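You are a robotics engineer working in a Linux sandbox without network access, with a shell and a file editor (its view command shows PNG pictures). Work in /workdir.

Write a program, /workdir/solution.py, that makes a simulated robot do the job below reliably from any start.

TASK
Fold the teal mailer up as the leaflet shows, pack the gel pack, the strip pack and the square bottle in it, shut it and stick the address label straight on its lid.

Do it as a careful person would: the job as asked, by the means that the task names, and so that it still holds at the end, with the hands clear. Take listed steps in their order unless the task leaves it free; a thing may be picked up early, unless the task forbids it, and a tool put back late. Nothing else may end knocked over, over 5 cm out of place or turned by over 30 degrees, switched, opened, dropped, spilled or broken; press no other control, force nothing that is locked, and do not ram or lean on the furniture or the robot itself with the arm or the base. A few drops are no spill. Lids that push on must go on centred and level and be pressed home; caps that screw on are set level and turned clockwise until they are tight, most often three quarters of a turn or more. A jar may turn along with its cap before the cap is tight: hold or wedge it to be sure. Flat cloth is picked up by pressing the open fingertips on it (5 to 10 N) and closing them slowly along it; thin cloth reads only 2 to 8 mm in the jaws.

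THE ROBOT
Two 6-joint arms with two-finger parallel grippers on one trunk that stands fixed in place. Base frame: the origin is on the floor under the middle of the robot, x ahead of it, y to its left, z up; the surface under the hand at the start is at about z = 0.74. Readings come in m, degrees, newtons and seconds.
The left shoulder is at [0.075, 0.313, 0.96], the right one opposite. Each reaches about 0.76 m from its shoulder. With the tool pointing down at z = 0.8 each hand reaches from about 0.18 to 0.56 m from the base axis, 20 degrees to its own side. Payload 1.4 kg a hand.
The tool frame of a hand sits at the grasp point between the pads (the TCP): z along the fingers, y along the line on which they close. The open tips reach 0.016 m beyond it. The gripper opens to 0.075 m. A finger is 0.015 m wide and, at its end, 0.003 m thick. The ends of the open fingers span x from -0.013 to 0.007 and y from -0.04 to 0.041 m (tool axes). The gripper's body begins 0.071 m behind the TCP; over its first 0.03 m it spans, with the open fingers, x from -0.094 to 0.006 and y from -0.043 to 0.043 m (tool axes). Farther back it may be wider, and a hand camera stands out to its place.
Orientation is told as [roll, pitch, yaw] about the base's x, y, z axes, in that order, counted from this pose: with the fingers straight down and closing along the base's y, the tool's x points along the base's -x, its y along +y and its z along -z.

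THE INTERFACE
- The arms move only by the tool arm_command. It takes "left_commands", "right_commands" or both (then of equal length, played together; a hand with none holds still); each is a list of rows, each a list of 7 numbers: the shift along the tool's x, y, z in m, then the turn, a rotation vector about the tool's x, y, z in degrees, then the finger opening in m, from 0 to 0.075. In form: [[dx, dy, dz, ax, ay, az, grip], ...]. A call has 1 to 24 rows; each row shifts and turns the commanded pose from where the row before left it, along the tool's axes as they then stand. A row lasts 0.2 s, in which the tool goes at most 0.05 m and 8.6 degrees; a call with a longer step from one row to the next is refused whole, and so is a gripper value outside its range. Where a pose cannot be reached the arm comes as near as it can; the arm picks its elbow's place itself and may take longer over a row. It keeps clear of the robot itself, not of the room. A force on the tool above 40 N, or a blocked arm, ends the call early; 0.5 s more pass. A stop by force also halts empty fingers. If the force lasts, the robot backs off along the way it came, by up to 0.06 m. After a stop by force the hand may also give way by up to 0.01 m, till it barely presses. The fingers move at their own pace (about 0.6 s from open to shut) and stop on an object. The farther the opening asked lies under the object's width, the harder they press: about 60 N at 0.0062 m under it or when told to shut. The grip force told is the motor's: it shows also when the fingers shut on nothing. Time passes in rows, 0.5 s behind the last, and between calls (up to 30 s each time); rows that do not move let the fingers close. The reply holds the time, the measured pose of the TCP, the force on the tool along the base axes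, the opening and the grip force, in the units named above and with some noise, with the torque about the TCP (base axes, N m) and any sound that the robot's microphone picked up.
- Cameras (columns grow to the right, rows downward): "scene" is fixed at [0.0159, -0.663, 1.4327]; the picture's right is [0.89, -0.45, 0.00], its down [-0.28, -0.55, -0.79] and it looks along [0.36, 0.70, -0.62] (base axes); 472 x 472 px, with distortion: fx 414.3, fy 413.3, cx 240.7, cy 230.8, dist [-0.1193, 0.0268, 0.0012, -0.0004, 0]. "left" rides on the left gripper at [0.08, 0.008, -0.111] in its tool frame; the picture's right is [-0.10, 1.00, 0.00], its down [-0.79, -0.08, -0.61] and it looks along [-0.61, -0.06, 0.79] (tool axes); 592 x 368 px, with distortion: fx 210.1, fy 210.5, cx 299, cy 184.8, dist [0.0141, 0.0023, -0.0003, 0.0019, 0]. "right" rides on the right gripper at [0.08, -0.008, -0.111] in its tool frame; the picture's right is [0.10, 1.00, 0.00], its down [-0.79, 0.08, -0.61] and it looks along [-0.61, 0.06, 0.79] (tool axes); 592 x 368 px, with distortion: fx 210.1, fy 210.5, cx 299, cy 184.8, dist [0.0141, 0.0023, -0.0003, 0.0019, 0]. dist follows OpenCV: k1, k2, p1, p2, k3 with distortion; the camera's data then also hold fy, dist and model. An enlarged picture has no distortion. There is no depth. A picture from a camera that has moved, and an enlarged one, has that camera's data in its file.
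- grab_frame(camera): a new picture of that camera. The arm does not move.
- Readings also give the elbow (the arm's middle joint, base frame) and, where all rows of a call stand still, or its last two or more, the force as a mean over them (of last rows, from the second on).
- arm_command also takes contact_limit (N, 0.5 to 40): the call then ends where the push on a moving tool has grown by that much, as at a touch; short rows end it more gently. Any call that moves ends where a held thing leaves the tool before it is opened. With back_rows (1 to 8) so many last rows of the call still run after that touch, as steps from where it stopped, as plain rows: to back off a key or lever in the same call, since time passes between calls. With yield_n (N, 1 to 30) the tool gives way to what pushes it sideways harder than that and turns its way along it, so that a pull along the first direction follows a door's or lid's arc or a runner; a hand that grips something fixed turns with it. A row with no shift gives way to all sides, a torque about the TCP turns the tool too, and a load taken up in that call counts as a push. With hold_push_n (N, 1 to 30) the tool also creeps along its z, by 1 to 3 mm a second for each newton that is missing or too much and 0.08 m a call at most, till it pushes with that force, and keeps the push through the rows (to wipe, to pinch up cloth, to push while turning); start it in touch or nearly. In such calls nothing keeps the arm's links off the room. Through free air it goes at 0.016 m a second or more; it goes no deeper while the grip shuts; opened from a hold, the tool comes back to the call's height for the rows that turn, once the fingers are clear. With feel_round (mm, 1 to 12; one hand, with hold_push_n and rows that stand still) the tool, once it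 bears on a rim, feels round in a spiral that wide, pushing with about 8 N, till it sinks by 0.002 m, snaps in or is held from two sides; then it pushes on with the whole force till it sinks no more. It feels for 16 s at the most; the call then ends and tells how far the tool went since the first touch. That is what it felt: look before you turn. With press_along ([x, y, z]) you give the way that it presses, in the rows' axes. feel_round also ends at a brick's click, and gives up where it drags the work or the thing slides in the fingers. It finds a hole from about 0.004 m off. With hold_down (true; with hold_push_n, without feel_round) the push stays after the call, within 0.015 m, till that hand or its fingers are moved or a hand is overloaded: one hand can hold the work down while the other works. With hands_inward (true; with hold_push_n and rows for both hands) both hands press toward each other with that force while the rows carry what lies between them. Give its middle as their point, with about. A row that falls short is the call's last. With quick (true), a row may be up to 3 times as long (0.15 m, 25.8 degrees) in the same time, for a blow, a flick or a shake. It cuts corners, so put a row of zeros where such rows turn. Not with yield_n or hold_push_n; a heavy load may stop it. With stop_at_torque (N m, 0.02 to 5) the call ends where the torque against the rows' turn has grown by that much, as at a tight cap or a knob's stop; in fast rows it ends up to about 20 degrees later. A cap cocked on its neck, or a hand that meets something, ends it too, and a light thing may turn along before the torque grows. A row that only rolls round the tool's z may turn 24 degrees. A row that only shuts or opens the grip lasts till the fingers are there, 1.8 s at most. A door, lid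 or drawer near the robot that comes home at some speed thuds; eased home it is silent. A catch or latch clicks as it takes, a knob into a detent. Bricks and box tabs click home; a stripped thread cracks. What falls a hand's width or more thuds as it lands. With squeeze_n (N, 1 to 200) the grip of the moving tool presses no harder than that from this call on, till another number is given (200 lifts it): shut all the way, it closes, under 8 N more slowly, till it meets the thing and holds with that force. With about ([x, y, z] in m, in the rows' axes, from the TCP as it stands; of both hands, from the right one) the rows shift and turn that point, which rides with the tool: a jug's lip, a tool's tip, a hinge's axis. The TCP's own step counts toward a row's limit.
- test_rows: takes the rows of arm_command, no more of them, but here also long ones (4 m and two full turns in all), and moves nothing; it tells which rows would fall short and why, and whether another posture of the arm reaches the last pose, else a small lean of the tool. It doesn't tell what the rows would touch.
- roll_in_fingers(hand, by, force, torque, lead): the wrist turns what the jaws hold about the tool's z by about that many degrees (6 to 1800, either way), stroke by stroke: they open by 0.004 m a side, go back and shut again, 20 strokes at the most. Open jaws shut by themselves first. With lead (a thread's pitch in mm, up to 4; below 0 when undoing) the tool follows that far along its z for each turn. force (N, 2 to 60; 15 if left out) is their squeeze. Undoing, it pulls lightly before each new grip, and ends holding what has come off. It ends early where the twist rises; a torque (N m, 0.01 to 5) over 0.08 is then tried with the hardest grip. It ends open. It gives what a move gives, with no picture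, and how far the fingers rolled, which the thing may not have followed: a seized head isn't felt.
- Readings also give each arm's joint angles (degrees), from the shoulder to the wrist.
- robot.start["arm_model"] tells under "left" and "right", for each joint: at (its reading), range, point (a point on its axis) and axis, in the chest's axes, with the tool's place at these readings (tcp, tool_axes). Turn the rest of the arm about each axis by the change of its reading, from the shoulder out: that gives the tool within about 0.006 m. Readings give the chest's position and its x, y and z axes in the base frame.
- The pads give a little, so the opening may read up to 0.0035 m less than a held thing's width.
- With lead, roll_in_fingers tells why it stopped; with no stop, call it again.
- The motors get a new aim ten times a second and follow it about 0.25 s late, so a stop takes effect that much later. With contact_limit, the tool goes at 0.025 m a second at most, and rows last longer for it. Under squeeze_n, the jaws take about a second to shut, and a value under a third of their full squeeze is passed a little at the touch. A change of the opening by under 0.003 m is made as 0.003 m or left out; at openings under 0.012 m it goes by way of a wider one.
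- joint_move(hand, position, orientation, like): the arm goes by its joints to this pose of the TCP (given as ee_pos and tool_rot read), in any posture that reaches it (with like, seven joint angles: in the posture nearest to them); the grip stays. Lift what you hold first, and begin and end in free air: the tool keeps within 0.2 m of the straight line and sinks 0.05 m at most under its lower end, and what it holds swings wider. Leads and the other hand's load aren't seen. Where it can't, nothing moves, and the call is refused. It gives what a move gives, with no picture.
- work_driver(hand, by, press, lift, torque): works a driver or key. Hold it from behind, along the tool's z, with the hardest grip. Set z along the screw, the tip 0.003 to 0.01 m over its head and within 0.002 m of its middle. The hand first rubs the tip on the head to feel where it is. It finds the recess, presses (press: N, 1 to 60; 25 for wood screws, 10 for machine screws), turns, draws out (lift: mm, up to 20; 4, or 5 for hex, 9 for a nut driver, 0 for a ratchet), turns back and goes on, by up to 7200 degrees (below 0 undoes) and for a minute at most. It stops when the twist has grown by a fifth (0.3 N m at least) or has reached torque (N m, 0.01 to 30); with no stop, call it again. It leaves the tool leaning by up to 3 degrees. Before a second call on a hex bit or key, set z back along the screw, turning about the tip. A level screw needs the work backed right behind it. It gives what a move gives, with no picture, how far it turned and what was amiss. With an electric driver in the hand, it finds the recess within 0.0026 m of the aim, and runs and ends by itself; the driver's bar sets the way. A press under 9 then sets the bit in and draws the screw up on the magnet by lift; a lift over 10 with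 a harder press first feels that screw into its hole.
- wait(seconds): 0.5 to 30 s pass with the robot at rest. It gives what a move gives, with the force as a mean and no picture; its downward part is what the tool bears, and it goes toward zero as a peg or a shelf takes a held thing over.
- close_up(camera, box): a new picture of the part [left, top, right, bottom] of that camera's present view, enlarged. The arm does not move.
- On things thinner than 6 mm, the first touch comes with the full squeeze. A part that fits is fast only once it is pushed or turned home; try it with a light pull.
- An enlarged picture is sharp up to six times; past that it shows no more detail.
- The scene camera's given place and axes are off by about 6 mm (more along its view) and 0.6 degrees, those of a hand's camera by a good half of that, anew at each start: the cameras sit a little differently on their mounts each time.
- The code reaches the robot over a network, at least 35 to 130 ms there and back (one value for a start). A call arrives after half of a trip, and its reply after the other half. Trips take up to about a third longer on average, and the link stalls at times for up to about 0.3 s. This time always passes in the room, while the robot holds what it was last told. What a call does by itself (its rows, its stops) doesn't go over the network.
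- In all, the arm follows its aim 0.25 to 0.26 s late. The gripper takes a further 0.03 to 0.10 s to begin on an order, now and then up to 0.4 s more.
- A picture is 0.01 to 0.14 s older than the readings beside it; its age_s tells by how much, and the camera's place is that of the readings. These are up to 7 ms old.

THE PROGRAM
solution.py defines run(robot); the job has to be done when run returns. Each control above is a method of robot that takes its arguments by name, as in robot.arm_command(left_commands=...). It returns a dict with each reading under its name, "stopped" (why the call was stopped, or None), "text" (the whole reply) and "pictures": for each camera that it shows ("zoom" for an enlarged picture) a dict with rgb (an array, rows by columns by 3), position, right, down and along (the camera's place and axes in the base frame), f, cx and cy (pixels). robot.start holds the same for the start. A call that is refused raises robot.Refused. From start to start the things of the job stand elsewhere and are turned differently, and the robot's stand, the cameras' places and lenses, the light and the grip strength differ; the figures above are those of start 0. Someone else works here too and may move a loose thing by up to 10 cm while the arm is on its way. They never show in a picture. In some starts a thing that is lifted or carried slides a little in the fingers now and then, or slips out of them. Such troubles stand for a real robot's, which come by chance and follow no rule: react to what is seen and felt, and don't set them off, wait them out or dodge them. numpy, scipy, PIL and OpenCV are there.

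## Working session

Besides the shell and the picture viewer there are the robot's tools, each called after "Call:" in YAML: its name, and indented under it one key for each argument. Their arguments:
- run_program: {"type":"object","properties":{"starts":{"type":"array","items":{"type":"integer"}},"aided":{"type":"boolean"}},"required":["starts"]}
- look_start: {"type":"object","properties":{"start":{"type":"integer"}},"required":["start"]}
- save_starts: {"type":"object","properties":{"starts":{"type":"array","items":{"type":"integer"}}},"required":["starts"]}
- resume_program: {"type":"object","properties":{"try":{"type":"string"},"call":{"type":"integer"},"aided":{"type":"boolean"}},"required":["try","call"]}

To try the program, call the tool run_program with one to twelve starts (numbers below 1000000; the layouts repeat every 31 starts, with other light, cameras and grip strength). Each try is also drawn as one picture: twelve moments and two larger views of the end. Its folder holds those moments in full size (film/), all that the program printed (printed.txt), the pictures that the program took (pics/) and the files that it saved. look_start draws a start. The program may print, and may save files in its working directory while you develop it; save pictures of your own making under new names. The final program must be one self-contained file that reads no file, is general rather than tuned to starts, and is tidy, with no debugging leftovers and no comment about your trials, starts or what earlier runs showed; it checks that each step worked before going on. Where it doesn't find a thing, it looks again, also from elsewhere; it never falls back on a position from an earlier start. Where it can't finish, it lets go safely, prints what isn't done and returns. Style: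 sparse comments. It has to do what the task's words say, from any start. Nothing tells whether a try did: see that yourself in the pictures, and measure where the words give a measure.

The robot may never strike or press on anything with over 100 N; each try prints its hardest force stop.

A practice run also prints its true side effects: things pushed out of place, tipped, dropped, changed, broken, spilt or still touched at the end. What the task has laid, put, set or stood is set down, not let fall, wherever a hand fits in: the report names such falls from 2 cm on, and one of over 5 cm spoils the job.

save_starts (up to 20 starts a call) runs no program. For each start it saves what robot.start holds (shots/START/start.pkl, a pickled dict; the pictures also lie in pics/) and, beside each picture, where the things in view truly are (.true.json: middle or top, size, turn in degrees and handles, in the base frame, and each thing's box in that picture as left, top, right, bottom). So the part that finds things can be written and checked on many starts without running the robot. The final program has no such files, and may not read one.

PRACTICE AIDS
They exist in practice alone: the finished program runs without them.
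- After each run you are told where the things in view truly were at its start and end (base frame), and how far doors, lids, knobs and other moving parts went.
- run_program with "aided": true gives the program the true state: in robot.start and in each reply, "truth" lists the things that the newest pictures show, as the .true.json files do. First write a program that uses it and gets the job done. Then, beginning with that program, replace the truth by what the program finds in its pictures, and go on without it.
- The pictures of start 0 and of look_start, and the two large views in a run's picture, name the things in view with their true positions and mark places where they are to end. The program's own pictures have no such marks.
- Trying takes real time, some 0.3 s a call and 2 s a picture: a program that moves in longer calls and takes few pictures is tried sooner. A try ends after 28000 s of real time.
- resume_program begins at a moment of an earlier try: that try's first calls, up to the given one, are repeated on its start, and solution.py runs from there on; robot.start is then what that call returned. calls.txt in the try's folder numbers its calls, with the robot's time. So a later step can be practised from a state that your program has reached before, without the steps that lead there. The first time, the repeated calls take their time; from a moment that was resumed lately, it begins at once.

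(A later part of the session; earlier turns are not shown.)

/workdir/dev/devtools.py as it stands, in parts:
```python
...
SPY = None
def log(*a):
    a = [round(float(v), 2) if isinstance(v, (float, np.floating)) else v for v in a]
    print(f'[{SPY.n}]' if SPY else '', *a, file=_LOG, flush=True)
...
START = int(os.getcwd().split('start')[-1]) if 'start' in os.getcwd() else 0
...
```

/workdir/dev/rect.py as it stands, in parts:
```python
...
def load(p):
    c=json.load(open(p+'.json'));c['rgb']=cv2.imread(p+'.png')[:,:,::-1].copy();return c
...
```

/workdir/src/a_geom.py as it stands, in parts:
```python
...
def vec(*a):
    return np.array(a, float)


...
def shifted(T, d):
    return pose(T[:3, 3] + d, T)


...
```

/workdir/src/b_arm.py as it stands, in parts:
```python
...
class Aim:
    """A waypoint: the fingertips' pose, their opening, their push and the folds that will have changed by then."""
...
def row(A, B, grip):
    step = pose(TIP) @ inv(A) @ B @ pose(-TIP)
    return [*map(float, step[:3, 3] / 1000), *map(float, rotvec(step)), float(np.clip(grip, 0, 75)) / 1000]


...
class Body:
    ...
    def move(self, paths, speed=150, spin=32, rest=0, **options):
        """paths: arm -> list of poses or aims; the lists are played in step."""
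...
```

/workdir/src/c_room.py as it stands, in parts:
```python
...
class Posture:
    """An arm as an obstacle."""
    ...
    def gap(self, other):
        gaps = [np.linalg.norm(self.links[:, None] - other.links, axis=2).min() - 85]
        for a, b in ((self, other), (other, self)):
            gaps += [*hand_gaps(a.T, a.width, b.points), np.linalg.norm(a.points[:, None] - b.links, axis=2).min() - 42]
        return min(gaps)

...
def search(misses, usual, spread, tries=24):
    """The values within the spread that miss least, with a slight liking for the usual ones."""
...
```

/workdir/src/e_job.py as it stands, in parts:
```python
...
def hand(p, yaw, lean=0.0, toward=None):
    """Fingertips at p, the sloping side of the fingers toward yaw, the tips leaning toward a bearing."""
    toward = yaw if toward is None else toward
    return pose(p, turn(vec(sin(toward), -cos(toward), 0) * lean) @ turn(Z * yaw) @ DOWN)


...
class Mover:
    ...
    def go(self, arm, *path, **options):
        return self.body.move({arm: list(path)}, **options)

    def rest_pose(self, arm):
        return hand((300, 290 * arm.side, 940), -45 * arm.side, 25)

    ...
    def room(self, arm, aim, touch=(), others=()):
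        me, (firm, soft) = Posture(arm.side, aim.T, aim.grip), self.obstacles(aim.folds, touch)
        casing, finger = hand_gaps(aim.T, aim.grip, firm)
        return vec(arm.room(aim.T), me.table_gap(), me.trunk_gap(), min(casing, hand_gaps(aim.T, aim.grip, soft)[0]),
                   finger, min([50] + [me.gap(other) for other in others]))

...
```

```bash
cd /workdir; cat src/e_job.py src/f_fold.py dev/devtools.py; cat exp/e23.py dev/build.py dev/lib.py dev/show.sh dev/logs.sh
```

```text
# ---------------------------------------------------------------- planning moves

def hand(p, yaw, lean=0.0, toward=None):
    """Fingertips at p, the sloping side of the fingers toward yaw, the tips leaning toward a bearing."""
    toward = yaw if toward is None else toward
    return pose(p, turn(vec(sin(toward), -cos(toward), 0) * lean) @ turn(Z * yaw) @ DOWN)


def backed(T, d):
    return T @ pose((0, 0, -d))


def joint_line(arm, A, B):
    a, b = inverse(arm.side, A)[0], inverse(arm.side, B)[0]
    n = int(max(np.linalg.norm(A[:3, 3] - B[:3, 3]) / 28, abs(a - b).max() / 12)) + 1
    line = [(forward(arm.side, a + t * (b - a)), t) for t in np.arange(1, n) / n]
    return [pose(blend(A, B, t)[:3, 3], T) for T, t in line] + [B]


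class Mover:
    # The room wanted: to joint limits, the table, the trunk, things from casing and fingers, and the other arm.
    ROOM = vec(6, 12, 20, 12, 5, 20)

    def __init__(self, robot):
        self.robot = robot
        self.body = Body(robot)
        self.left, self.right = self.body.left, self.body.right
        self.sight = Sight(robot, self.body)
        self.things, self.cards = {}, {}

    def other(self, arm):
        return self.left if arm is self.right else self.right

    def go(self, arm, *path, **options):
        return self.body.move({arm: list(path)}, **options)

    def rest_pose(self, arm):
        return hand((300, 290 * arm.side, 940), -45 * arm.side, 25)

    def at(self, s, p, yaw, lean=0.0, toward=None):
        """A hand's pose in the mailer's frame, mirrored where s is -1."""
        toward = yaw if toward is None else toward
        return self.sight.place @ hand(vec(*p) * (s, 1, 1), 90 + s * (yaw - 90), lean, 90 + s * (toward - 90))

    def way(self, v, s=1):
        return self.sight.place[:3, :3] @ (vec(*v) * (s, 1, 1))

    def obstacles(self, changes, touch):
        """Points that all of the hand must miss, and points that only the fingers may touch."""
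        folds = {**self.sight.folds, **changes}
        place = folds.pop('place', self.sight.place)
        key = tuple(folds.values())
        if key not in self.cards:
            if len(self.cards) > 300:
                self.cards.clear()
            self.cards[key] = {name: apply(T, POINTS[name]) for name, T in frames(folds).items()}
        card = [np.vstack([NOTHING] + [p for name, p in self.cards[key].items() if (name in touch) == soft])
                for soft in (False, True)]
        groups = [np.vstack([apply(place, p)] + [q for name, q in self.things.items() if (name in touch) == soft])
                  for p, soft in zip(card, (False, True))]
        return [p[p[:, 2] > TABLE + 8] for p in groups]

    def room(self, arm, aim, touch=(), others=()):
        me, (firm, soft) = Posture(arm.side, aim.T, aim.grip), self.obstacles(aim.folds, touch)
        casing, finger = hand_gaps(aim.T, aim.grip, firm)
        return vec(arm.room(aim.T), me.table_gap(), me.trunk_gap(), min(casing, hand_gaps(aim.T, aim.grip, soft)[0]),
                   finger, min([50] + [me.gap(other) for other in others]))

    def posture(self, arm, aim=None):
        return Posture(arm.side, *((arm.goal, arm.grip) if aim is None else (aim.T, aim.grip)))

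    def wants(self, arm, aims, touch, others):
        """How far the poses fall short of the room wanted."""
        joints = np.array([inverse(arm.side, arm.to_read(aim.T))[0] for aim in aims])
        short = [np.maximum(0, 1 - self.room(arm, aim, touch, others) / self.ROOM) for aim in aims]
        return np.r_[np.ravel(short), 10.0 * (abs(np.diff(joints, axis=0)) > 170).sum()]

    def plan(self, arm, make, usual, spread, touch=(), others=None, choices=((),)):
        """Values near the usual ones, after one of the choices, for which the path from make has room."""
        others = [self.posture(self.other(arm))] if others is None else others

        def cost(choice, values):
            return np.square(self.wants(arm, make(*choice, *values), touch, others)).sum()

        found = []
        for choice in sorted(choices, key=lambda choice: cost(choice, usual)):
            values = search(lambda values: self.wants(arm, make(*choice, *values), touch, others), usual, spread)
            found.append((cost(choice, values), (*choice, *values)))
            if found[-1][0] < 0.3:
                break
        best = min(found)[1]
        least = np.min([self.room(arm, aim, touch, others) for aim in make(*best)], axis=0)
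        log('plan', make.__name__, np.round(best), least.round())
        if (least < (0, -2, -5, -4, -4, 0)).any():
            raise Failure(f'no room for the {arm.name} hand')
        return best

    def route(self, arm, T, grip):
        """A clear way from where the hand is to T."""
        A, others, best = arm.goal, [self.posture(self.other(arm))], (np.inf, None)
        for rise, out in [(0, 0)] + [(r, o) for o in (0, 70, 150) for r in (30, 70, 120, 180, 240)]:
            tops = [pose((*E[:2, 3], max(E[2, 3], min(A[2, 3], T[2, 3]) + rise)), E) for E in (A, T)]
            tops = [shifted(E, (-out / 3, out * arm.side, 0)) for E in tops] if rise else []
            stops = [A, *tops, T]
            aims = [Aim(E, grip) for P, Q in zip(stops, stops[1:]) for E in joint_line(arm, P, Q)]
            cost = (rise + out) / 500 + 3 * np.square(self.wants(arm, aims, (), others)[:-7]).sum()
            if cost < best[0]:
                best = cost, aims
            if best[0] < 0.3 + rise / 500:
                break
        if best[0] > 2:
            log('route', arm.name, best[0], np.min([self.room(arm, a, (), others) for a in best[1]], axis=0).round())
        return best[1]

    def travel(self, arm, aim, *then, **options):
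        return self.go(arm, *self.route(arm, aim.T, aim.grip), *then, **options)

    def park(self, arm):
        self.travel(arm, Aim(self.rest_pose(arm), 0), speed=200)

    def survey(self):
        arms = self.left, self.right
        self.body.move({arm: [Aim(self.rest_pose(arm), 0)] for arm in arms}, speed=200)
        shots = [self.sight.shoot(camera) for camera in ('scene', 'left', 'right')]
        log('blank', self.sight.find_blank(shots))
        for shot in shots:
            log('fit', self.sight.fit([shot], (24, 18, 12, 8, 5, 3, 3)))
        for arm in arms:
            self.calibrate(arm)

    def calibrate(self, arm):
        centre, s, tips = apply(self.sight.place, (0, 40, 0)), arm.side, False
        ahead = bearing(centre - (60, 300 * s, 0))
        for back, height, yaw, lean, toward in ((60, 110, 0, 25, 0), (30, 70, -60, 25, -40), (10, 60, 0, 15, 0),
                                                (50, 70, 70, 25, 50)):
            p = centre + (-back * cos(ahead), -back * sin(ahead), height)
            T = hand(p, ahead + s * yaw, lean, ahead + s * toward)
            while arm.room(T) < 5:
                T = shifted(T, (-10 * cos(ahead), -10 * sin(ahead), 0))
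            self.go(arm, Aim(T, 0 if tips else 75), rest=1)
            tips = tips or self.sight.see_fingertips(arm)
            log('calib', tips, self.sight.fit([self.sight.shoot(arm.name)], (14, 10, 6, 4, 3)))
        self.go(arm, Aim(self.rest_pose(arm), 0))


# ---------------------------------------------------------------- folding

def family(name):
    """A panel and all that hangs on it."""
    return [name] + [n for child in CREASES if PANELS[child][0] == name for n in family(child)]


def moment(angle, length):
    """About the torque in N mm that a crease of this length takes to fold."""
    return length * (0.55 + 0.026 * angle)


class Crease:
    """A crease of a panel whose parent lies still, seen in the base frame at one place along it."""

    def __init__(self, sight, name, along):
        parent, at, out, outline = PANELS[name]
        F = sight.place @ frames(sight.folds)[parent]
        side = np.cross(out, Z)
        self.name, self.hinge = name, apply(F, at + abs(side) * along)
        self.out, self.up = F[:3, :3] @ out, F[:3, 2]
        self.radius = ((outline - at) @ out).max()
        self.length = np.ptp(outline[abs((outline - at) @ out) < 1] @ side)

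    def spoke(self, angle):
        return self.out * cos(angle) + self.up * sin(angle)

    def point(self, angle, radius, behind=HALF):
        return self.hinge + self.spoke(angle) * radius - self.spoke(angle + 90) * behind

    def angle_of(self, p, behind=HALF):
        d = p - self.hinge
        radius = np.hypot(d @ self.out, d @ self.up)
        return wrap(bearing((d @ self.out, d @ self.up)) - 90) + 90 + np.degrees(behind / radius), radius


class Folder(Mover):
    def arm_at(self, s):
        return self.right if s > 0 else self.left

    def hold_spot(self, arm, panel, spot, work, slack=(20, 8)):
        """Where the hand can press a flat panel down, clear of the other hand's work."""
        others = [self.posture(self.other(arm), aim) for aim in work]
        p = apply(self.sight.place, (*spot, 0))
        ahead = bearing(p - (60, 300 * arm.side, 0))

        def holding(x, y, yaw, lean, toward):
            T = hand(apply(self.sight.place, (x, y, 3)), yaw, lean, toward)
            return [Aim(backed(T, 30), 0)] + [Aim(T, 0, folds=aim.folds) for aim in work[-2:]]

        return holding(*self.plan(arm, holding, (*spot, ahead, 18, ahead), (*slack, 110, 16, 70), others=others))[:2]

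    def hold(self, arm, spot, force=16):
        above, on = spot
        self.travel(arm, above, on, Aim(on.T, on.grip, -Z * force))

    def let_go(self, arm):
        self.go(arm, Aim(arm.at, arm.grip), backed(arm.at, 30))

    def sweep_poses(self, arm, crease):
        """How the shut fingers stand while they take a flat panel over."""
        def poses(flip, twist_low, twist_high, lean_low, lean_mid, lean_end):
            def tip(angle, p, push=(0, 0, 0)):
                lean = np.interp(angle, (15, 90, 170), (lean_low, lean_mid, lean_end))
                twist = np.interp(angle, (15, 90), (twist_low, twist_high))
                y = -crease.out * cos(lean) + Z * sin(lean)
                z = turn(y * twist) @ (-crease.out * sin(lean) - Z * cos(lean))
                T = pose(p - y * 2.5, np.c_[np.cross(y * flip, z), y * flip, z])
                return Aim(T, 0, push, {crease.name: angle})
            return tip

        def sweeping(*values):
            tip = poses(*values)
            return [tip(a, crease.point(a, crease.radius + (12 if a == 0 else -8))) for a in (0, 45, 90, 130, 172)]

        own = 15 * np.sign(np.cross(Z, crease.out) @ (vec(60, 300 * arm.side, 0) - crease.hinge))
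        return poses(*self.plan(arm, sweeping, (own / 2, own, 3, 28, 12), (14, 20, 10, 16, 16),
                                family(crease.name), [], ((1,), (-1,))))

    def engage(self, arm, crease, tip, force):
        """The fingertip comes down beside the free edge and slides along the table up to it."""
        edge = crease.point(0, crease.radius)
        self.go(arm, tip(0, edge + crease.out * 9 + Z * 10), tip(0, edge + crease.out * 8, -Z * 2.5),
                tip(0, edge, -Z * 2.5 - crease.out * 1.5), tip(0, edge, -Z * 2 - crease.out * force), speed=50)

    def sweep(self, name, along, arm, spot):
        holder, crease = self.other(arm), Crease(self.sight, name, along)
        tip = self.sweep_poses(arm, crease)
        work = [tip(a, crease.point(a, crease.radius - 5)) for a in (0, 50, 80, 108)]
        self.hold(holder, self.hold_spot(holder, PANELS[name][0], spot, work), 18)
        above = tip(0, crease.point(0, crease.radius + 10) + Z * 30)
        self.travel(arm, above)
        look(self, arm.name, 2)
        crease = Crease(self.sight, name, along)

        def aim(angle, radius, gain=1.0):
            slope = np.interp(angle, (10, 45, 70, 95, 120, 145, 175), (20, 12, 0, -20, -48, -68, -88))
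            force = min(20, gain * moment(angle, crease.length) / radius / sin(angle + slope))
            return tip(angle, crease.point(angle, radius), force * crease.spoke(180 - slope))

        self.engage(arm, crease, tip, 5)
        log('engaged', state(self, arm))
        for a in (10, 20, 30):
            self.go(arm, aim(a, crease.radius), speed=50)
            log(a, ang(name), *crease.angle_of(arm.at[:3, 3], 3), state(self, arm))
        self.go(arm, Aim(shifted(arm.at, crease.out * 12), 0), speed=80)
        log('rest', ang(name))
        self.engage(arm, crease, tip, 4)
        log('engaged', ang(name), state(self, arm))
        for a in (25, 45, 65, 85, 108, 125, 145, 165, 180):
            self.go(arm, aim(a, crease.radius - np.interp(a, (25, 85), (3, 8))), speed=70)
            log(a, ang(name), *crease.angle_of(arm.at[:3, 3], 3), state(self, arm), truth_line()[:32])
            if a == 108:
                snap(self, 'mid')
                self.let_go(holder)
                self.go(holder, backed(holder.goal, 60))
                log('free', ang(name), truth_line()[:32])
        snap(self, 'flat')
        self.go(arm, Aim(arm.at, 0), *[tip(a, crease.point(a, crease.radius - 8)) for a in (140, 110, 80, 60)])
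        self.go(arm, backed(arm.goal, 40))
        log('rest', truth_line())


class Job(Folder):
    pass
import pickle, time, traceback
np.set_printoptions(precision=1, suppress=True, linewidth=200)
_LOG = open('log.txt', 'w')
class Spy:
    def __init__(self, robot):
        self.r = robot; self.start = robot.start; self.Refused = robot.Refused; self.n = 0; self.truth = {}; self.last = robot.start
        self.take(robot.start)
    def take(self, r):
        self.fresh = {t['name']: t for t in r.get('truth', [])}
        self.truth.update(self.fresh)
    def __getattr__(self, name):
        def call(**k):
            self.n += 1
            r = getattr(self.r, name)(**k)
            self.take(r)
            if 'clock' in r: self.last = r
            odd = [l for l in r['text'].split('\n') if not l.startswith(('left_', 'right_', 'chest', 'clock', 'right joints', 'left joints')) and 'times; it has' not in l and 'stops so far' not in l and l.strip()]
            if (odd or r['stopped']) and name not in ('grab_frame',): log('   !', name, (r['stopped'] or '')[:70], [o[:90] for o in odd if not o.startswith('stopped')])
            return r
        return call
SPY = None
def log(*a):
    a = [round(float(v), 2) if isinstance(v, (float, np.floating)) else v for v in a]
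    print(f'[{SPY.n}]' if SPY else '', *a, file=_LOG, flush=True)
SHORT = {'teal mailer ' + k: v for k, v in {'front wall': 'front', 'back wall': 'back', 'lid': 'lid', 'tuck flap': 'flap'}.items()}
for _s, _n in ((1, 'right'), (-1, 'left')):
    for _k, _v in {'front ear': 'front ear', 'back ear': 'back ear', 'lid wing': 'wing', 'outer wall': 'outer', 'wall top': 'top', 'inner wall': 'inner'}.items():
        SHORT[f'teal mailer {_n} {_k}'] = (_v, _s)
def nm(n): return n if isinstance(n, str) else {'front ear': 'fe', 'back ear': 'be', 'wing': 'w', 'outer': 'o', 'top': 't', 'inner': 'i'}[n[0]] + 'LR'[n[1] > 0]
def true_folds(fresh=True): return {SHORT[k]: t['now'] for k, t in (SPY.fresh if fresh else SPY.truth).items() if k in SHORT}
def truth_line():
    m = SPY.truth.get('teal mailer')
    if not m: return ''
    return f"{m['centre']} {m['yaw']} t{m['tilt']} " + ' '.join(f'{nm(k)}={v:.0f}' for k, v in true_folds().items() if abs(v) > .5)
def state(job, arm):
    B = inv(job.sight.place)
    return f"{arm.name[0]} at {apply(B, arm.at[:3, 3])} goal {apply(B, arm.goal[:3, 3])} F {B[:3, :3] @ arm.force} w {arm.width:.1f}"
def snap(job, tag, cams=('scene',), focus=None, arm=None):
    got = {}
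    for cam in cams:
        if cam == 'scene':
            c, r = focus or ((0, 40, 40), 170)
            shot = job.sight.zoom('scene', apply(job.sight.place, vec(*c) + r * np.vstack([np.eye(3), -np.eye(3)]) * (1, 1, .6)), 0)
        else: shot = job.sight.shoot(cam)
        got.update(SPY.fresh)
        im = np.ascontiguousarray(shot.rgb[..., ::-1]).astype('u1')
        if cam != 'scene': im = np.ascontiguousarray(im[::-1, ::-1])
        cv2.imwrite(f's{SPY.n:03d}_{tag}.jpg', im)
    SPY.fresh = got
    log(tag, truth_line(), '|', state(job, arm) if arm else '')
def save(job, tag):
    d = {k: v for k, v in vars(job).items() if k not in ('robot', 'body', 'left', 'right', 'sight', 'cards')}
    pickle.dump(dict(n=SPY.n, job=d, left=vars(job.left), right=vars(job.right), x=job.sight.x, P=job.sight.P, mount=job.sight.mount,
                     pictures={c: {**p, 'rgb': np.asarray(p['rgb']).shape} for c, p in SPY.start['pictures'].items()}), open(f'state_{tag}.pkl', 'wb'))
    log('SAVED', tag)
def restore(blob):
    import base64
    d = pickle.loads(base64.b64decode(blob))
    r = SPY.wait(seconds=0.5)
    SPY.start = {**r, 'pictures': {c: {**p, 'rgb': np.zeros(p['rgb'], 'u1')} for c, p in d['pictures'].items()}}
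    job = Job(SPY)
    vars(job).update(d['job']); vars(job.left).update(d['left']); vars(job.right).update(d['right'])
    job.sight.mount = d['mount']; job.sight.keep(d['x'], d['P']); job.body.note(r)
    return job
def run(robot):
    global SPY
    SPY = Spy(robot); t0 = time.time()
    try:
        experiment(restore(BLOB) if BLOB else Job(SPY))
    except Exception:
        log(traceback.format_exc()); print('EXC')
    log('real', time.time() - t0, 'cpu', time.process_time())
import os
START = int(os.getcwd().split('start')[-1]) if 'start' in os.getcwd() else 0
def ang(*names): f = true_folds(); return ','.join(f'{f[n]:.0f}' if n in f else '?' for n in names)
def tf(name): return true_folds(False).get(name, 0)
def sync(job, place=True, cam='scene'):
    """take the folds (and the place if it has moved) from the truth"""
    for k, v in true_folds(False).items(): job.sight.expect(k, v, 3)
    m = SPY.truth['teal mailer']; T = flat(m['centre'][0] * 1000, m['centre'][1] * 1000, m['yaw'])
    d = inv(job.sight.place) @ T
    if np.linalg.norm(d[:2, 3]) > 4 or abs(bearing(d[:, 0])) > 1.6: job.sight.expect_place(T, 3); log('moved', d[:2, 3], bearing(d[:, 0]))
def wrench(job, arm):
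    q = inverse(arm.side, arm.read)[0]; given = inverse(arm.side, arm.sent)[0] - q
    tau = (given - FRICTION * arm.slack) * STIFFNESS
    W = np.array([rotvec(forward(arm.side, q + d) @ inv(forward(arm.side, q))) for d in np.eye(6) / 100]) * 100
    s = np.linalg.lstsq(np.c_[levers(arm.side, q), W * 100] / (STIFFNESS * FRICTION)[:, None], tau / (STIFFNESS * FRICTION), rcond=0.02)[0]
    B = job.sight.place[:3, :3].T
    return f"F{B @ s[:3]} M{(B @ s[3:] * 10).round()}cNm ft{(B @ SPY.last[arm.name + '_ft_torque'] * 100).round()} dR{B @ rotvec(arm.goal @ inv(arm.at))} dp{B @ (arm.goal - arm.at)[:3, 3]} w{arm.width:.1f}"
def look(job, cam, spread=6):
    S = job.sight; shot = S.shoot(cam); old = S.place
    for k, v in true_folds(False).items(): S.expect(k, v, 2)
    S.expect_place(S.place, spread); r = S.fit([shot], (14, 10, 6, 4, 3)); d = inv(old) @ S.place
    log('look', cam, r, d[:3, 3], bearing(d[:, 0]))
def experiment(job):
    job.sweep('front',25,job.right,(10,0))
    job.park(job.right);job.park(job.left);snap(job,'end');save(job,'front')
import sys,glob,base64,pickle
src=''.join(open(f).read() for f in sorted(glob.glob('src/*.py')))
blob=None
if len(sys.argv)>2:
    raw=open(sys.argv[2],'rb').read();blob=base64.b64encode(raw);print('resume at call',pickle.loads(raw)['n'])
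open('solution.py','w').write(src+open('dev/devtools.py').read()+f'\nBLOB={blob!r}\n'+open(sys.argv[1]).read())
compile(open('solution.py').read(),'s','exec')
import glob,pickle,sys
exec(''.join(open(f).read() for f in sorted(glob.glob('/workdir/src/*.py'))))
np.set_printoptions(precision=1,suppress=True,linewidth=200)
def offline(path):
    d=pickle.load(open(path,'rb'));st=pickle.load(open('/workdir/shots/0/start.pkl','rb'))
    job=Job(type('R',(),dict(start=st)))
    vars(job).update(d['job']); vars(job.left).update(d['left']); vars(job.right).update(d['right'])
    job.sight.mount=d['mount'];job.sight.keep(d['x'],d['P']);return job
def log(*a): print(*[round(float(v),2) if isinstance(v,(float,np.floating)) else v for v in a])
def blank(x=450,y=0,yaw=-90,folds={}):
    job=Job(type('R',(),dict(start=pickle.load(open('/workdir/shots/0/start.pkl','rb')))))
    job.sight.expect_place(flat(x,y,yaw),1)
    for k,v in folds.items(): job.sight.expect(k,v,1)
    for a in (job.left,job.right): a.restart(job.rest_pose(a));a.read=a.wanted;a.grip=0
    return job
#!/bin/bash
# usage: show.sh [start] [cols] [scale] [glob]
cd /workdir; d=$(ls -d runs/*_start${1:-*} | sort | tail -1); echo $d; date +%T; cut -c1-${W:-260} $d/log.txt
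ls $d/${4:-s*}.jpg >/dev/null 2>&1 && python3 dev/mont.py pics/m.png ${2:-5} ${3:-0.65} $d/${4:-s*}.jpg
#!/bin/bash
# usage: logs.sh [grep -v pattern]; logs of the newest run
cd /workdir; n=$(ls runs | sort | tail -1 | cut -d_ -f1); date +%T
for d in runs/${n}_*; do echo "== $d"; grep -Ev "${1:-\] (calib|fit|blank) }" $d/log.txt | cut -c1-${W:-220}; done
```

```bash
cd /workdir; cat src/d_sight.py
```

```text
# ---------------------------------------------------------------- seeing

def given_pose(picture):
    u, _, v = np.linalg.svd(np.array([picture['right'], picture['down'], picture['along']]).T)
    return pose(np.array(picture['position']) * 1000, u @ v)


def sample(image, uv):
    uv = np.clip(uv, -50, 5000).astype('f4')
    grid = uv if uv.ndim == 3 else uv[None]
    out = cv2.remap(image, grid[..., 0], grid[..., 1], cv2.INTER_LINEAR, borderMode=cv2.BORDER_REPLICATE)
    return out if uv.ndim == 3 else out[0]


class Shot:
    def __init__(self, camera, picture, body):
        self.camera, self.picture = camera, picture
        self.rgb = np.asarray(picture['rgb'], 'f4')
        r, g, b = cv2.split(self.rgb)
        self.teal = g - r - np.maximum(0, b - g)
        self.light = (r + g + b) / 3
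        self.card = (cv2.blur(self.teal, (3, 3)) > 0.2 * cv2.blur(g, (3, 3)) + 3).astype('f4')
        self.given = given_pose(picture)
        self.hands = {arm.name: (arm.read, arm.width) for arm in (body.left, body.right)}
        self.T = self.given

    def project(self, points, T=None):
        c = self.picture
        d = apply(inv(self.T if T is None else T), points)
        z = np.maximum(d[..., 2], 1)
        x, y = d[..., 0] / z, d[..., 1] / z
        k1, k2, p1, p2, _ = c.get('dist', [0] * 5)
        r2 = np.minimum(x * x + y * y, 3.5)
        g = 1 + k1 * r2 + k2 * r2 * r2
        return np.stack([c['f'] * (x * g + 2 * p1 * x * y + p2 * (r2 + 2 * np.minimum(x * x, 4))) + c['cx'],
                         c.get('fy', c['f']) * (y * g + p1 * (r2 + 2 * np.minimum(y * y, 4)) + 2 * p2 * x * y)
                         + c['cy']], -1)

    def rays(self, uv):
        c = self.picture
        K = np.array([[c['f'], 0, c['cx']], [0, c.get('fy', c['f']), c['cy']], [0, 0, 1]])
        xy = cv2.undistortPoints(np.asarray(uv, float).reshape(-1, 1, 2), K, np.array(c.get('dist', [0.0] * 5)))[:, 0]
        return np.c_[xy, np.ones(len(xy))] @ self.T[:3, :3].T

    def on_level(self, uv, z):
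        d = self.rays(uv)
        return self.T[:3, 3] + d * ((z - self.T[2, 3]) / d[:, 2:])

    def within(self, uv, border=4):
        h, w = self.teal.shape
        return (uv[..., 0] > border) & (uv[..., 0] < w - border) & (uv[..., 1] > border) & (uv[..., 1] < h - border)


def through_card(eye, points, placed, own):
    """Which points are hidden from the eye by another panel."""
    hidden = np.zeros(len(points), bool)
    for k, name in enumerate(NAMES):
        back = inv(placed[k])
        e, p = apply(back, eye), apply(back, points)
        t = (HALF - e[2]) / (p[:, 2] - e[2] + 1e-9)
        hit = e[:2] + t[:, None] * (p - e)[:, :2]
        corners = PANELS[name][3][:, :2]
        along = unit(np.roll(corners, -1, 0) - corners)
        normal = np.c_[along[:, 1], -along[:, 0]]
        inside = (hit @ normal.T - (corners * normal).sum(1)).max(1) < 2
        hidden |= inside & (t > 0) & (t < 1) & (own != k)
    return hidden


class Sight:
    """Keeps one estimate of the joint offsets, the camera mounts, the mailer's place and its folds."""
    BIAS = {'left': slice(0, 6), 'right': slice(6, 12)}
    MOUNT = {'left': slice(12, 18), 'right': slice(18, 24), 'scene': slice(24, 30)}
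    PLACE, FOLDS, SIZE = slice(30, 36), slice(36, 52), 52
    PLAY = vec(0.17, 0.1, 0.15, 0.2, 0.12, 0.25)

    def __init__(self, robot, body):
        self.robot, self.body = robot, body
        self.x = np.zeros(self.SIZE)
        spread = [1, 1, 1, 2, 2, 2.5] * 2 + [3, 3, 3, 0.4, 0.4, 0.4] * 2 + [7, 7, 12, 0.7, 0.7, 0.7] + [0.01] * 22
        self.P = np.diag(np.square(spread))
        self.mount = {name: inv(getattr(body, name).read) @ given_pose(robot.start['pictures'][name]) for name in SIDE}

    def place_of(self, x):
        px, py, yaw, lift, *tilt = x[self.PLACE]
        return flat(px, py, yaw, TABLE + lift) @ pose(R=turn((*tilt, 0)))

    @property
    def place(self):
        return self.place_of(self.x)

    @property
    def folds(self):
        return dict(zip(CREASES, self.x[self.FOLDS]))

    def reset(self, i, value, spread):
        self.P[i, :] = self.P[:, i] = 0
        self.x[i], self.P[i, i] = value, spread ** 2

    def expect(self, name, angle, spread):
        self.reset(self.FOLDS.start + CREASES.index(name), angle, spread)

    def expect_place(self, T, spread):
        for k, (value, scale) in enumerate(((T[0, 3], 1), (T[1, 3], 1), (bearing(T[:, 0]), 0.5))):
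            self.reset(self.PLACE.start + k, value, spread * scale)

    def camera_of(self, shot, x, play=0):
        m = x[self.MOUNT[shot.camera]]
        fix = pose(m[:3], turn(m[3:]))
        if shot.camera == 'scene':
            return shot.given @ fix
        hand = getattr(self.body, shot.camera).to_true(shot.hands[shot.camera][0], x[self.BIAS[shot.camera]] + play)
        return hand @ self.mount[shot.camera] @ fix

    def shoot(self, camera, box=None):
        if box is None:
            picture = self.robot.grab_frame(camera=camera)['pictures'][camera]
        else:
            picture = self.robot.close_up(camera=camera, box=[int(v) for v in box])['pictures']['zoom']
        shot = Shot(camera, picture, self.body)
        shot.T = self.camera_of(shot, self.x)
        return shot

    def zoom(self, camera, points, margin=8):
        """An enlarged picture around these points."""
        whole = Shot(camera, self.robot.start['pictures'][camera], self.body)
        uv = whole.project(points, self.camera_of(whole, self.x))
        size = np.array(whole.teal.shape[::-1])
        low, high = np.clip(uv.min(0) - margin, 0, size), np.clip(uv.max(0) + margin, 0, size)
        span = size * max(((high - low) / size).max(), 0.17)
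        if span[0] > 0.85 * size[0]:
            return self.shoot(camera)
        corner = np.clip((low + high - span) / 2, 0, size - span)
        return self.shoot(camera, [*corner, *(corner + span)])

    def hand_mask(self, shot, grow=5):
        mask = np.zeros(shot.teal.shape, 'u1')
        for name, (read, width) in shot.hands.items():
            T = getattr(self.body, name).to_true(read)
            for k, part in enumerate(CASING + fingers(width)):
                points = apply(T, part)
                if (name != shot.camera or k not in (1, 2, 3)) and apply(inv(shot.T), points)[:, 2].min() > 5:
                    cv2.fillConvexPoly(mask, cv2.convexHull(np.clip(shot.project(points), -3e3, 3e3).astype('i4')), 1)
        return cv2.dilate(mask, np.ones((grow, grow), 'u1')).astype('f4')

    def keep(self, x, P):
        self.x, self.P = x[:self.SIZE].copy(), P[:self.SIZE, :self.SIZE].copy()
        for name in SIDE:
            getattr(self.body, name).bias = self.x[self.BIAS[name]].copy()

    def see_fingertips(self, arm):
        """Finds how the camera sits on its mount from the tips of the open fingers."""
        tips = np.array([(4.5, s * (arm.width / 2 + 1), 0) for s in (1, -1)])
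        shot = self.zoom(arm.name, apply(arm.at, tips), 30)
        level = np.percentile(shot.rgb[..., 1], 70)
        dark = cv2.morphologyEx((cv2.blur(shot.rgb[..., 1], (3, 3)) < 0.6 * level).astype('u1'), cv2.MORPH_OPEN,
                                np.ones((5, 5), 'u1'))
        _, blobs = cv2.connectedComponents(dark)
        seen = []
        for tip in tips:
            end, root = shot.project(apply(arm.at, [tip, tip + (-4, np.sign(tip[1]) * 3, -28)]))
            u, v = np.clip(root, 0, np.array(dark.shape[::-1]) - 1).astype(int)
            pixels = np.argwhere(blobs == blobs[v, u])[:, ::-1]
            reach = pixels @ unit(end - root)
            seen.append(pixels[reach > reach.max() - 3].mean(0) + 2 * unit(end - root))
            if not dark[v, u] or np.linalg.norm(seen[-1] - end) > 0.085 * shot.picture['f']:
                return False

        def miss(x):
            return (shot.project(apply(arm.to_true(arm.read, x[self.BIAS[arm.name]]), tips),
                                 self.camera_of(shot, x)) - seen).ravel() / 1.5

        J = np.array([(miss(self.x + d) - miss(self.x)) * 100 for d in np.eye(self.SIZE) / 100]).T
        S = np.linalg.inv(J @ self.P @ J.T + np.eye(4))
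        if miss(self.x) @ S @ miss(self.x) > 25:
            return False
        gain = self.P @ J.T @ S
        self.keep(self.x - gain @ miss(self.x), self.P - gain @ J @ self.P)
        return True

    def find_blank(self, shots):
        """Searches the whole table for the flat blank; returns the share of it that was seen."""
        cell = 5.0
        gx, gy = np.meshgrid(np.arange(-150, 1100, cell), np.arange(-750, 750, cell), indexing='ij')
        votes, count = np.zeros(gx.shape, 'f4'), np.zeros(gx.shape, 'f4')
        for shot in shots:
            uv = shot.project(np.dstack([gx, gy, 0 * gx + TABLE]))
            bare = ((shot.rgb[..., 0] > 1.1 * shot.rgb[..., 2]) & (shot.light > 80)).astype('f4')
            vote = sample(shot.card - bare, uv) * shot.within(uv)
            votes, count = votes + vote, count + abs(vote)
        votes /= np.maximum(count, 1)
        best = 0, None
        for yaw in range(0, 360, 3):
            stencil = np.zeros((113, 113), 'f4')
            for panel in PANELS.values():
                corners = (panel[3] @ turn(Z * yaw).T)[:, 1::-1] / cell + 56
                cv2.fillConvexPoly(stencil, np.round(corners).astype('i4'), 1)
            _, score, _, (j, i) = cv2.minMaxLoc(cv2.matchTemplate(votes, stencil / stencil.sum(), cv2.TM_CCORR))
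            if score > best[0]:
                best = score, flat(gx[i + 56, 0], gy[0, j + 56], yaw)
        if best[1] is not None:
            self.expect_place(best[1], 20)
        return best[0]

    def panels_of(self, x):
        place = self.place_of(x)
        return np.array([place @ T for T in frames(dict(zip(CREASES, x[self.FOLDS]))).values()])

    def match_edges(self, shot, placed, reach):
        """Pairs visible points of the cut edges with edges in the picture."""
        eye = shot.T[:3, 3]
        T = placed[EDGE_PANEL]
        world = np.einsum('nij,nj->ni', T[:, :3, :3], EDGE_AT) + T[:, :3, 3]
        face = np.sign(((eye - world) * T[:, :3, 2]).sum(1))[:, None] * HALF
        local, world = EDGE_AT + face * Z, world + face * T[:, :3, 2]
        out = np.einsum('nij,nj->ni', T[:, :3, :3], EDGE_OUT)
        uv = shot.project(world)
        along = shot.project(world + np.cross(T[:, :3, 2], out)) - uv
        n = unit(np.c_[along[:, 1], -along[:, 0]])
        n *= np.sign(((shot.project(world + out) - uv) * n).sum(1))[:, None]
        ok = shot.within(uv) & ~through_card(eye, world, placed, EDGE_PANEL) & (sample(shot.masked, uv) < 0.5)
        steps = np.arange(-reach, reach + 0.1, 0.5)
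        line, d = uv[:, None] + n[:, None] * steps[:, None], n[:, None]
        drop = sample(shot.teal, line - d) - sample(shot.teal, line + d)
        fair = (sample(shot.card, line - 2.5 * d) > 0.5) & (sample(shot.card, line + 2.5 * d) < 0.5) \
            & (sample(shot.masked, line + 2 * d) < 0.5) & shot.within(line)
        k = (drop * fair * (1 - 0.4 * abs(steps) / reach)).argmax(1)
        peak = (drop * fair)[np.arange(len(k)), k]
        w = np.maximum(drop - peak[:, None] / 2, 0) * (abs(steps - steps[k][:, None]) < 2)
        found = uv + n * ((w * steps).sum(1) / (w.sum(1) + 1e-9))[:, None]
        shown = ok.sum()
        ok &= peak > 8
        return EDGE_PANEL[ok], local[ok], found[ok], n[ok], shown

    def fit(self, shots, reaches=(10, 7, 5, 3, 3)):
        """Fits the estimate to the pictures; returns the share of the visible outline that agrees."""
        size = self.SIZE + 6 * len(shots)
        x = prior = np.r_[self.x, np.zeros(size - self.SIZE)]
        weight = np.diag(np.r_[np.zeros(self.SIZE), np.tile(self.PLAY, len(shots)) ** -2.0])
        weight[:self.SIZE, :self.SIZE] = np.linalg.inv(self.P)

        def cameras(x):
            return [self.camera_of(shot, x, play) for shot, play in zip(shots, x[self.SIZE:].reshape(-1, 6))]

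        def misses(eyes, placed):
            out = []
            for shot, eye, (k, local, found, n, _) in zip(shots, eyes, pairs):
                world = np.einsum('nij,nj->ni', placed[k, :3, :3], local) + placed[k, :3, 3]
                out.append(((shot.project(world, eye) - found) * n).sum(1))
            return np.concatenate(out)

        for shot, eye in zip(shots, cameras(x)):
            shot.T = eye
            shot.masked = self.hand_mask(shot)
        for reach in reaches:
            eyes, placed = cameras(x), self.panels_of(x)
            for shot, eye in zip(shots, eyes):
                shot.T = eye
            pairs = [self.match_edges(shot, placed, reach) for shot in shots]
            r = misses(eyes, placed)
            J = np.array([(misses(eyes, self.panels_of(x + d)) if self.PLACE.start <= i < self.SIZE else
                           misses(cameras(x + d), placed)) - r for i, d in enumerate(np.eye(size) / 100)]).T * 100
            step = np.zeros(size)
            for scale in (reach, reach / 2, reach / 4, reach / 5):
                w = 1 / (1 + ((r + J @ step) / scale) ** 2) / (0.6 * reach) ** 2
                H = weight + J.T @ (J * w[:, None])
                step = -np.linalg.solve(H, weight @ (x - prior) + J.T @ (w * r))
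            x = x + step
        for shot, eye in zip(shots, cameras(x)):
            shot.T = eye
        share = (abs(r + J @ step) < 1.5).sum() / max(40, sum(pair[4] for pair in pairs))
        if share > 0.4:
            self.keep(x, np.linalg.inv(H))
        return share
```

View /workdir/start0/pics/000_scene.png

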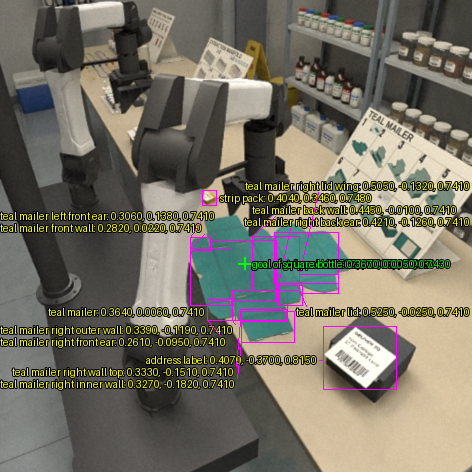

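```bash
cd /workdir; d=$(ls -d runs/* | tail -1); echo $d; ls $d; cat $d/log.txt | cut -c1-250; tail -5 $d/calls.txt | cut -c1-600; grep -rh "would meet" runs/*/calls.txt runs/*/log.txt | cut -c1-330 | sort | uniq | head -5
```

```text
runs/033_start6
calls.txt
film
film.png
log.txt
printed.txt
solution.py
[1] plan sweeping [-1.  8. 15.  3. 28. 12.] [43. 43. 70. 50. 50. 50.]
[1] plan holding [ 15.   5. -54.  22. -81.] [ 36.  40. 194.  17.  10.   1.]
[3]    ! arm_command  ['right hand out of reach, approached as far as the arm can: row 9 (row 9: the arm would mee']
[3] Traceback (most recent call last):
  File "solution.py", line 1068, in run
    experiment(restore(BLOB) if BLOB else Job(SPY))
    ~~~~~~~~~~^^^^^^^^^^^^^^^^^^^^^^^^^^^^^^^^^^^^^
  File "solution.py", line 1097, in experiment
    job.sweep('front',25,job.right,(10,0))
    ~~~~~~~~~^^^^^^^^^^^^^^^^^^^^^^^^^^^^^
  File "solution.py", line 966, in sweep
    self.travel(arm, above)
    ~~~~~~~~~~~^^^^^^^^^^^^
  File "solution.py", line 845, in travel
    return self.go(arm, *self.route(arm, aim.T, aim.grip), *then, **options)
           ~~~~~~~^^^^^^^^^^^^^^^^^^^^^^^^^^^^^^^^^^^^^^^^^^^^^^^^^^^^^^^^^^
  File "solution.py", line 764, in go
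    return self.body.move({arm: list(path)}, **options)
           ~~~~~~~~~~~~~~^^^^^^^^^^^^^^^^^^^^^^^^^^^^^^
  File "solution.py", line 244, in move
    raise Failure('a hand cannot reach far enough')
<run_path>.Failure: a hand cannot reach far enough

[3] real 11.9 cpu 2.24
23 31.5 s grab_frame
24 35.1 s arm_command
25 36.2 s wait
26 42.8 s arm_command
27 45.2 s arm_command
[0] (-300, 735, -60, 0, 0, "right hand would fall short: row 2 (row 2: the arm would meet the robot's body; short by 0.125 m and 0.0 degrees; no clear posture reaches the last pose from here)")
[0] (-300, 735, 0, 0, 0, "right hand would fall short: row 2 (row 2: the arm would meet the robot's body; short by 0.155 m and 0.0 degrees; no clear posture reaches the last pose from here)")
[0] (-300, 735, 45, 30, 45, "right hand would fall short: row 2 (row 2: the arm would meet the robot's body; short by 0.177 m and 0.0 degrees; no clear posture reaches the last pose from here)")
[0] (-300, 735, 90, 0, 0, "right hand would fall short: row 2 (row 2: the arm would meet the robot's body; short by 0.128 m and 0.0 degrees; no clear posture reaches the last pose from here)")
[28]    ! arm_command None ['right hand out of reach, approached as far as the arm can: row 9 (row 9: the arm would meet the other arm; short by 0.011 m and 6.0 degrees)', 'stops so far: 1']
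```

```bash
cd /workdir; sed -i 's/o\[:90\] for o/o[:150] for o/' dev/devtools.py
cat > exp/e24.py <<'E'
import re
def experiment(job):
    L,R=job.left,job.right
    L.bias*=0;R.bias*=0
    rng=np.random.default_rng(START);data=[]
    job.body.move({a:[Aim(job.rest_pose(a),0)] for a in (L,R)},speed=200)
    for yaw,lean,tow in ((-40,25,-70),(40,30,-80),(-120,20,-80)):
        job.go(L,Aim(hand((400,20,880),yaw,lean,tow),0),rest=2)
        n=0
        while n<45:
            p=vec(400,20,880)+rng.normal(0,(30,5,35))
            T=hand(p,rng.uniform(-70,150),rng.uniform(0,40),rng.uniform(20,130))
            A=shifted(T,(0,-170,0))
            if min(R.room(T),R.room(A))<5: continue
            n+=1
            r=SPY.r.test_rows(right_commands=[row(R.sent,A,0),row(A,T,0)])
            data.append((L.read,L.sent,A,T,r['text']))
    pickle.dump(data,open('data.pkl','wb'))
    for d in data[:4]: log(d[-1][:200])
E
python3 dev/build.py exp/e24.py
```

```text
(no output)
```

Call:
run_program:
  starts: [6]
  aided: true

```text
start 6: the program ran to its end; ended at 23 s after 140 calls; force stops 0; side effects: none; picture: runs/034_start6/film.png
truly, at the start (base frame, m): teal mailer middle [0.43, -0.059, 0.741], turned -93.0 degrees; gel pack middle [0.517, 0.254, 0.748], turned 119.0 degrees; teal mailer inside top [0.434, -0.059, 0.743], turned -93.0 degrees; strip pack middle [0.413, 0.264, 0.748], turned 61.0 degrees; square bottle middle [0.606, 0.359, 0.755], turned 9.0 degrees; address label middle [0.503, -0.371, 0.815], turned -95.0 degrees; teal mailer right front ear middle [0.343, -0.173, 0.741], turned to -0.0 degrees (shut 90.0, open 0.0); teal mailer front wall middle [0.348, -0.055, 0.741], turned to -0.0 degrees (shut 90.0, open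 0.0); teal mailer right outer wall middle [0.424, -0.186, 0.741], turned to -0.0 degrees (shut 90.0, open 0.0); teal mailer right wall top middle [0.422, -0.218, 0.741], turned to 0.0 degrees (shut 90.0, open 0.0); teal mailer right inner wall middle [0.421, -0.25, 0.741], turned to 0.0 degrees (shut 90.0, open 0.0); teal mailer left front ear middle [0.354, 0.064, 0.741], turned to -0.0 degrees (shut 90.0, open 0.0); teal mailer right back ear middle [0.506, -0.181, 0.741], turned to 0.0 degrees (shut 90.0, open 0.0); teal mailer back wall middle [0.513, -0.063, 0.741], turned to -0.0 degrees (shut 90.0, open 0.0); teal mailer left outer wall middle [0.436, 0.069, 0.741], turned to -0.0 degrees (shut 90.0, open 0.0); teal mailer left wall top middle [0.438, 0.101, 0.741], turned to 0.0 degrees (shut 90.0, open 0.0)
truly, at the end (base frame, m): teal mailer middle [0.43, -0.059, 0.741], turned -93.0 degrees; gel pack middle [0.517, 0.254, 0.748], turned 119.0 degrees; teal mailer inside top [0.434, -0.059, 0.743], turned -93.0 degrees; strip pack middle [0.413, 0.264, 0.748], turned 61.0 degrees; square bottle middle [0.606, 0.359, 0.755], turned 9.0 degrees; address label middle [0.503, -0.371, 0.815], turned -95.0 degrees; teal mailer left front ear middle [0.354, 0.064, 0.741], turned to -0.0 degrees (shut 90.0, open 0.0); teal mailer left outer wall middle [0.436, 0.069, 0.741], turned to -0.0 degrees (shut 90.0, open 0.0); teal mailer left wall top middle [0.438, 0.101, 0.741], turned to 0.0 degrees (shut 90.0, open 0.0); teal mailer front wall middle [0.348, -0.055, 0.741], turned to -0.0 degrees (shut 90.0, open 0.0); teal mailer left inner wall middle [0.44, 0.133, 0.741], turned to 0.0 degrees (shut 90.0, open 0.0); teal mailer left back ear middle [0.518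, 0.056, 0.741], turned to 0.0 degrees (shut 90.0, open 0.0); teal mailer back wall middle [0.513, -0.063, 0.741], turned to -0.0 degrees (shut 90.0, open 0.0); teal mailer left lid wing middle [0.6, 0.041, 0.741], turned to 0.0 degrees (shut 90.0, open 0.0); teal mailer right front ear middle [0.343, -0.173, 0.741], turned to -0.0 degrees (shut 90.0, open 0.0); teal mailer right inner wall middle [0.421, -0.25, 0.741], turned to 0.0 degrees (shut 90.0, open 0.0)
truly, parts that move: teal mailer right front ear turns from 90 (shut) to 0 (open) degrees: -0 at the start, -0 to -0 on the way, -0 at the end; teal mailer front wall turns from 90 (shut) to 0 (open) degrees: -0 at the start, -0 to -0 on the way, -0 at the end; teal mailer right outer wall turns from 90 (shut) to 0 (open) degrees: -0 at the start, -0 to -0 on the way, -0 at the end; teal mailer right wall top turns from 90 (shut) to 0 (open) degrees: 0 at the start, 0 to 0 on the way, 0 at the end; teal mailer right inner wall turns from 90 (shut) to 0 (open) degrees: 0 at the start, 0 to 0 on the way, 0 at the end; teal mailer left front ear turns from 90 (shut) to 0 (open) degrees: -0 at the start, -0 to -0 on the way, -0 at the end; teal mailer right back ear turns from 90 (shut) to 0 (open) degrees: 0 at the start, 0 to 0 on the way, 0 at the end; teal mailer back wall turns from 90 (shut) to 0 (open) degrees: -0 at the start, -0 to -0 on the way, -0 at the end
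```

```bash
cd /workdir; cat runs/034_start6/log.txt | cut -c1-220; cat > /tmp/t.py <<'E'
exec(open('dev/lib.py').read())
import re
D=pickle.load(open('runs/034_start6/data.pkl','rb'))
g=[];free=[]
for Lr,Ls,A,T,t in D:
    m=re.search(r'row 2: the arm would meet the other arm; short by ([\d.]+) m and ([\d.]+)',t)
    if m and 'row 1' not in t:
        d=float(m[1])*1000
        S=shifted(T,(0,-d,0))
        g.append((Posture(-1,S,0).gap(Posture(1,Lr,0)),Posture(-1,S,0).gap(Posture(1,Ls,0)),d,float(m[2])))
    elif 'short' not in t: free.append(Posture(-1,T,0).gap(Posture(1,Lr,0)))
g=np.array(g);print(len(g),len(free));print(np.sort(g[:,0]).round());print(np.sort(g[:,3]).round());print(np.sort(free).round())
E
python3 /tmp/t.py
```

```text
[5] every row is in reach
[5] right hand would fall short: row 2 (row 2: the arm would meet the other arm; short by 0.123 m and 0.0 degrees; no clear posture reaches the last pose from here)
[5] right hand would fall short: row 2 (row 2: the arm would meet the other arm; short by 0.021 m and 0.0 degrees; no clear posture reaches the last pose from here; it does with the tool turned by [15.0, 
[5] right hand would fall short: row 2 (row 2: the arm would meet the other arm; short by 0.14 m and 0.0 degrees; no clear posture reaches the last pose from here; it does with the tool turned by [15.0, -
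[5] real 24.08 cpu 1.24
89 46
[-33. -25. -25. -22. -20. -20. -19. -18. -18. -18. -18. -18. -18. -18. -18. -18. -18. -18. -18. -18. -17. -17. -17. -17. -17. -17. -16. -16. -16. -16. -16. -16. -15. -15. -15. -15. -15. -15. -14.
 -14. -13. -13. -13. -12. -12. -12. -12. -12. -12. -12. -12. -11. -11. -11. -11. -10. -10. -10. -10.  -9.  -9.  -9.  -9.  -8.  -8.  -8.  -7.  -7.  -7.  -7.  -7.  -6.  -5.  -5.  -5.  -4.  -4.  -3.
  -3.  -3.  -3.  -3.  -1.   2.   4.   4.  11.  17.  25.]
[0. 0. 0. 0. 0. 0. 0. 0. 0. 0. 0. 0. 0. 0. 0. 0. 0. 0. 0. 0. 0. 0. 0. 0. 0. 0. 0. 0. 0. 0. 0. 0. 0. 0. 0. 0. 0. 0. 0. 0. 0. 0. 0. 0. 0. 0. 0. 0. 0. 0. 0. 0. 0. 0. 0. 0. 0. 0. 0. 0. 0. 0. 0. 0. 0. 0.
 0. 0. 0. 0. 0. 0. 0. 0. 0. 0. 0. 0. 0. 0. 0. 0. 0. 0. 0. 0. 0. 0. 0.]
[-27. -19. -19. -19. -18. -17. -17. -17. -17. -17. -16. -15. -15. -15. -14. -14. -13. -12. -12. -11. -11. -10. -10.  -9.  -8.  -8.  -6.  -5.  -5.  -4.  -4.  -3.  -1.  -1.   0.   0.   1.   1.   2.
   2.   3.   4.   7.   9.  13.  13.]
```

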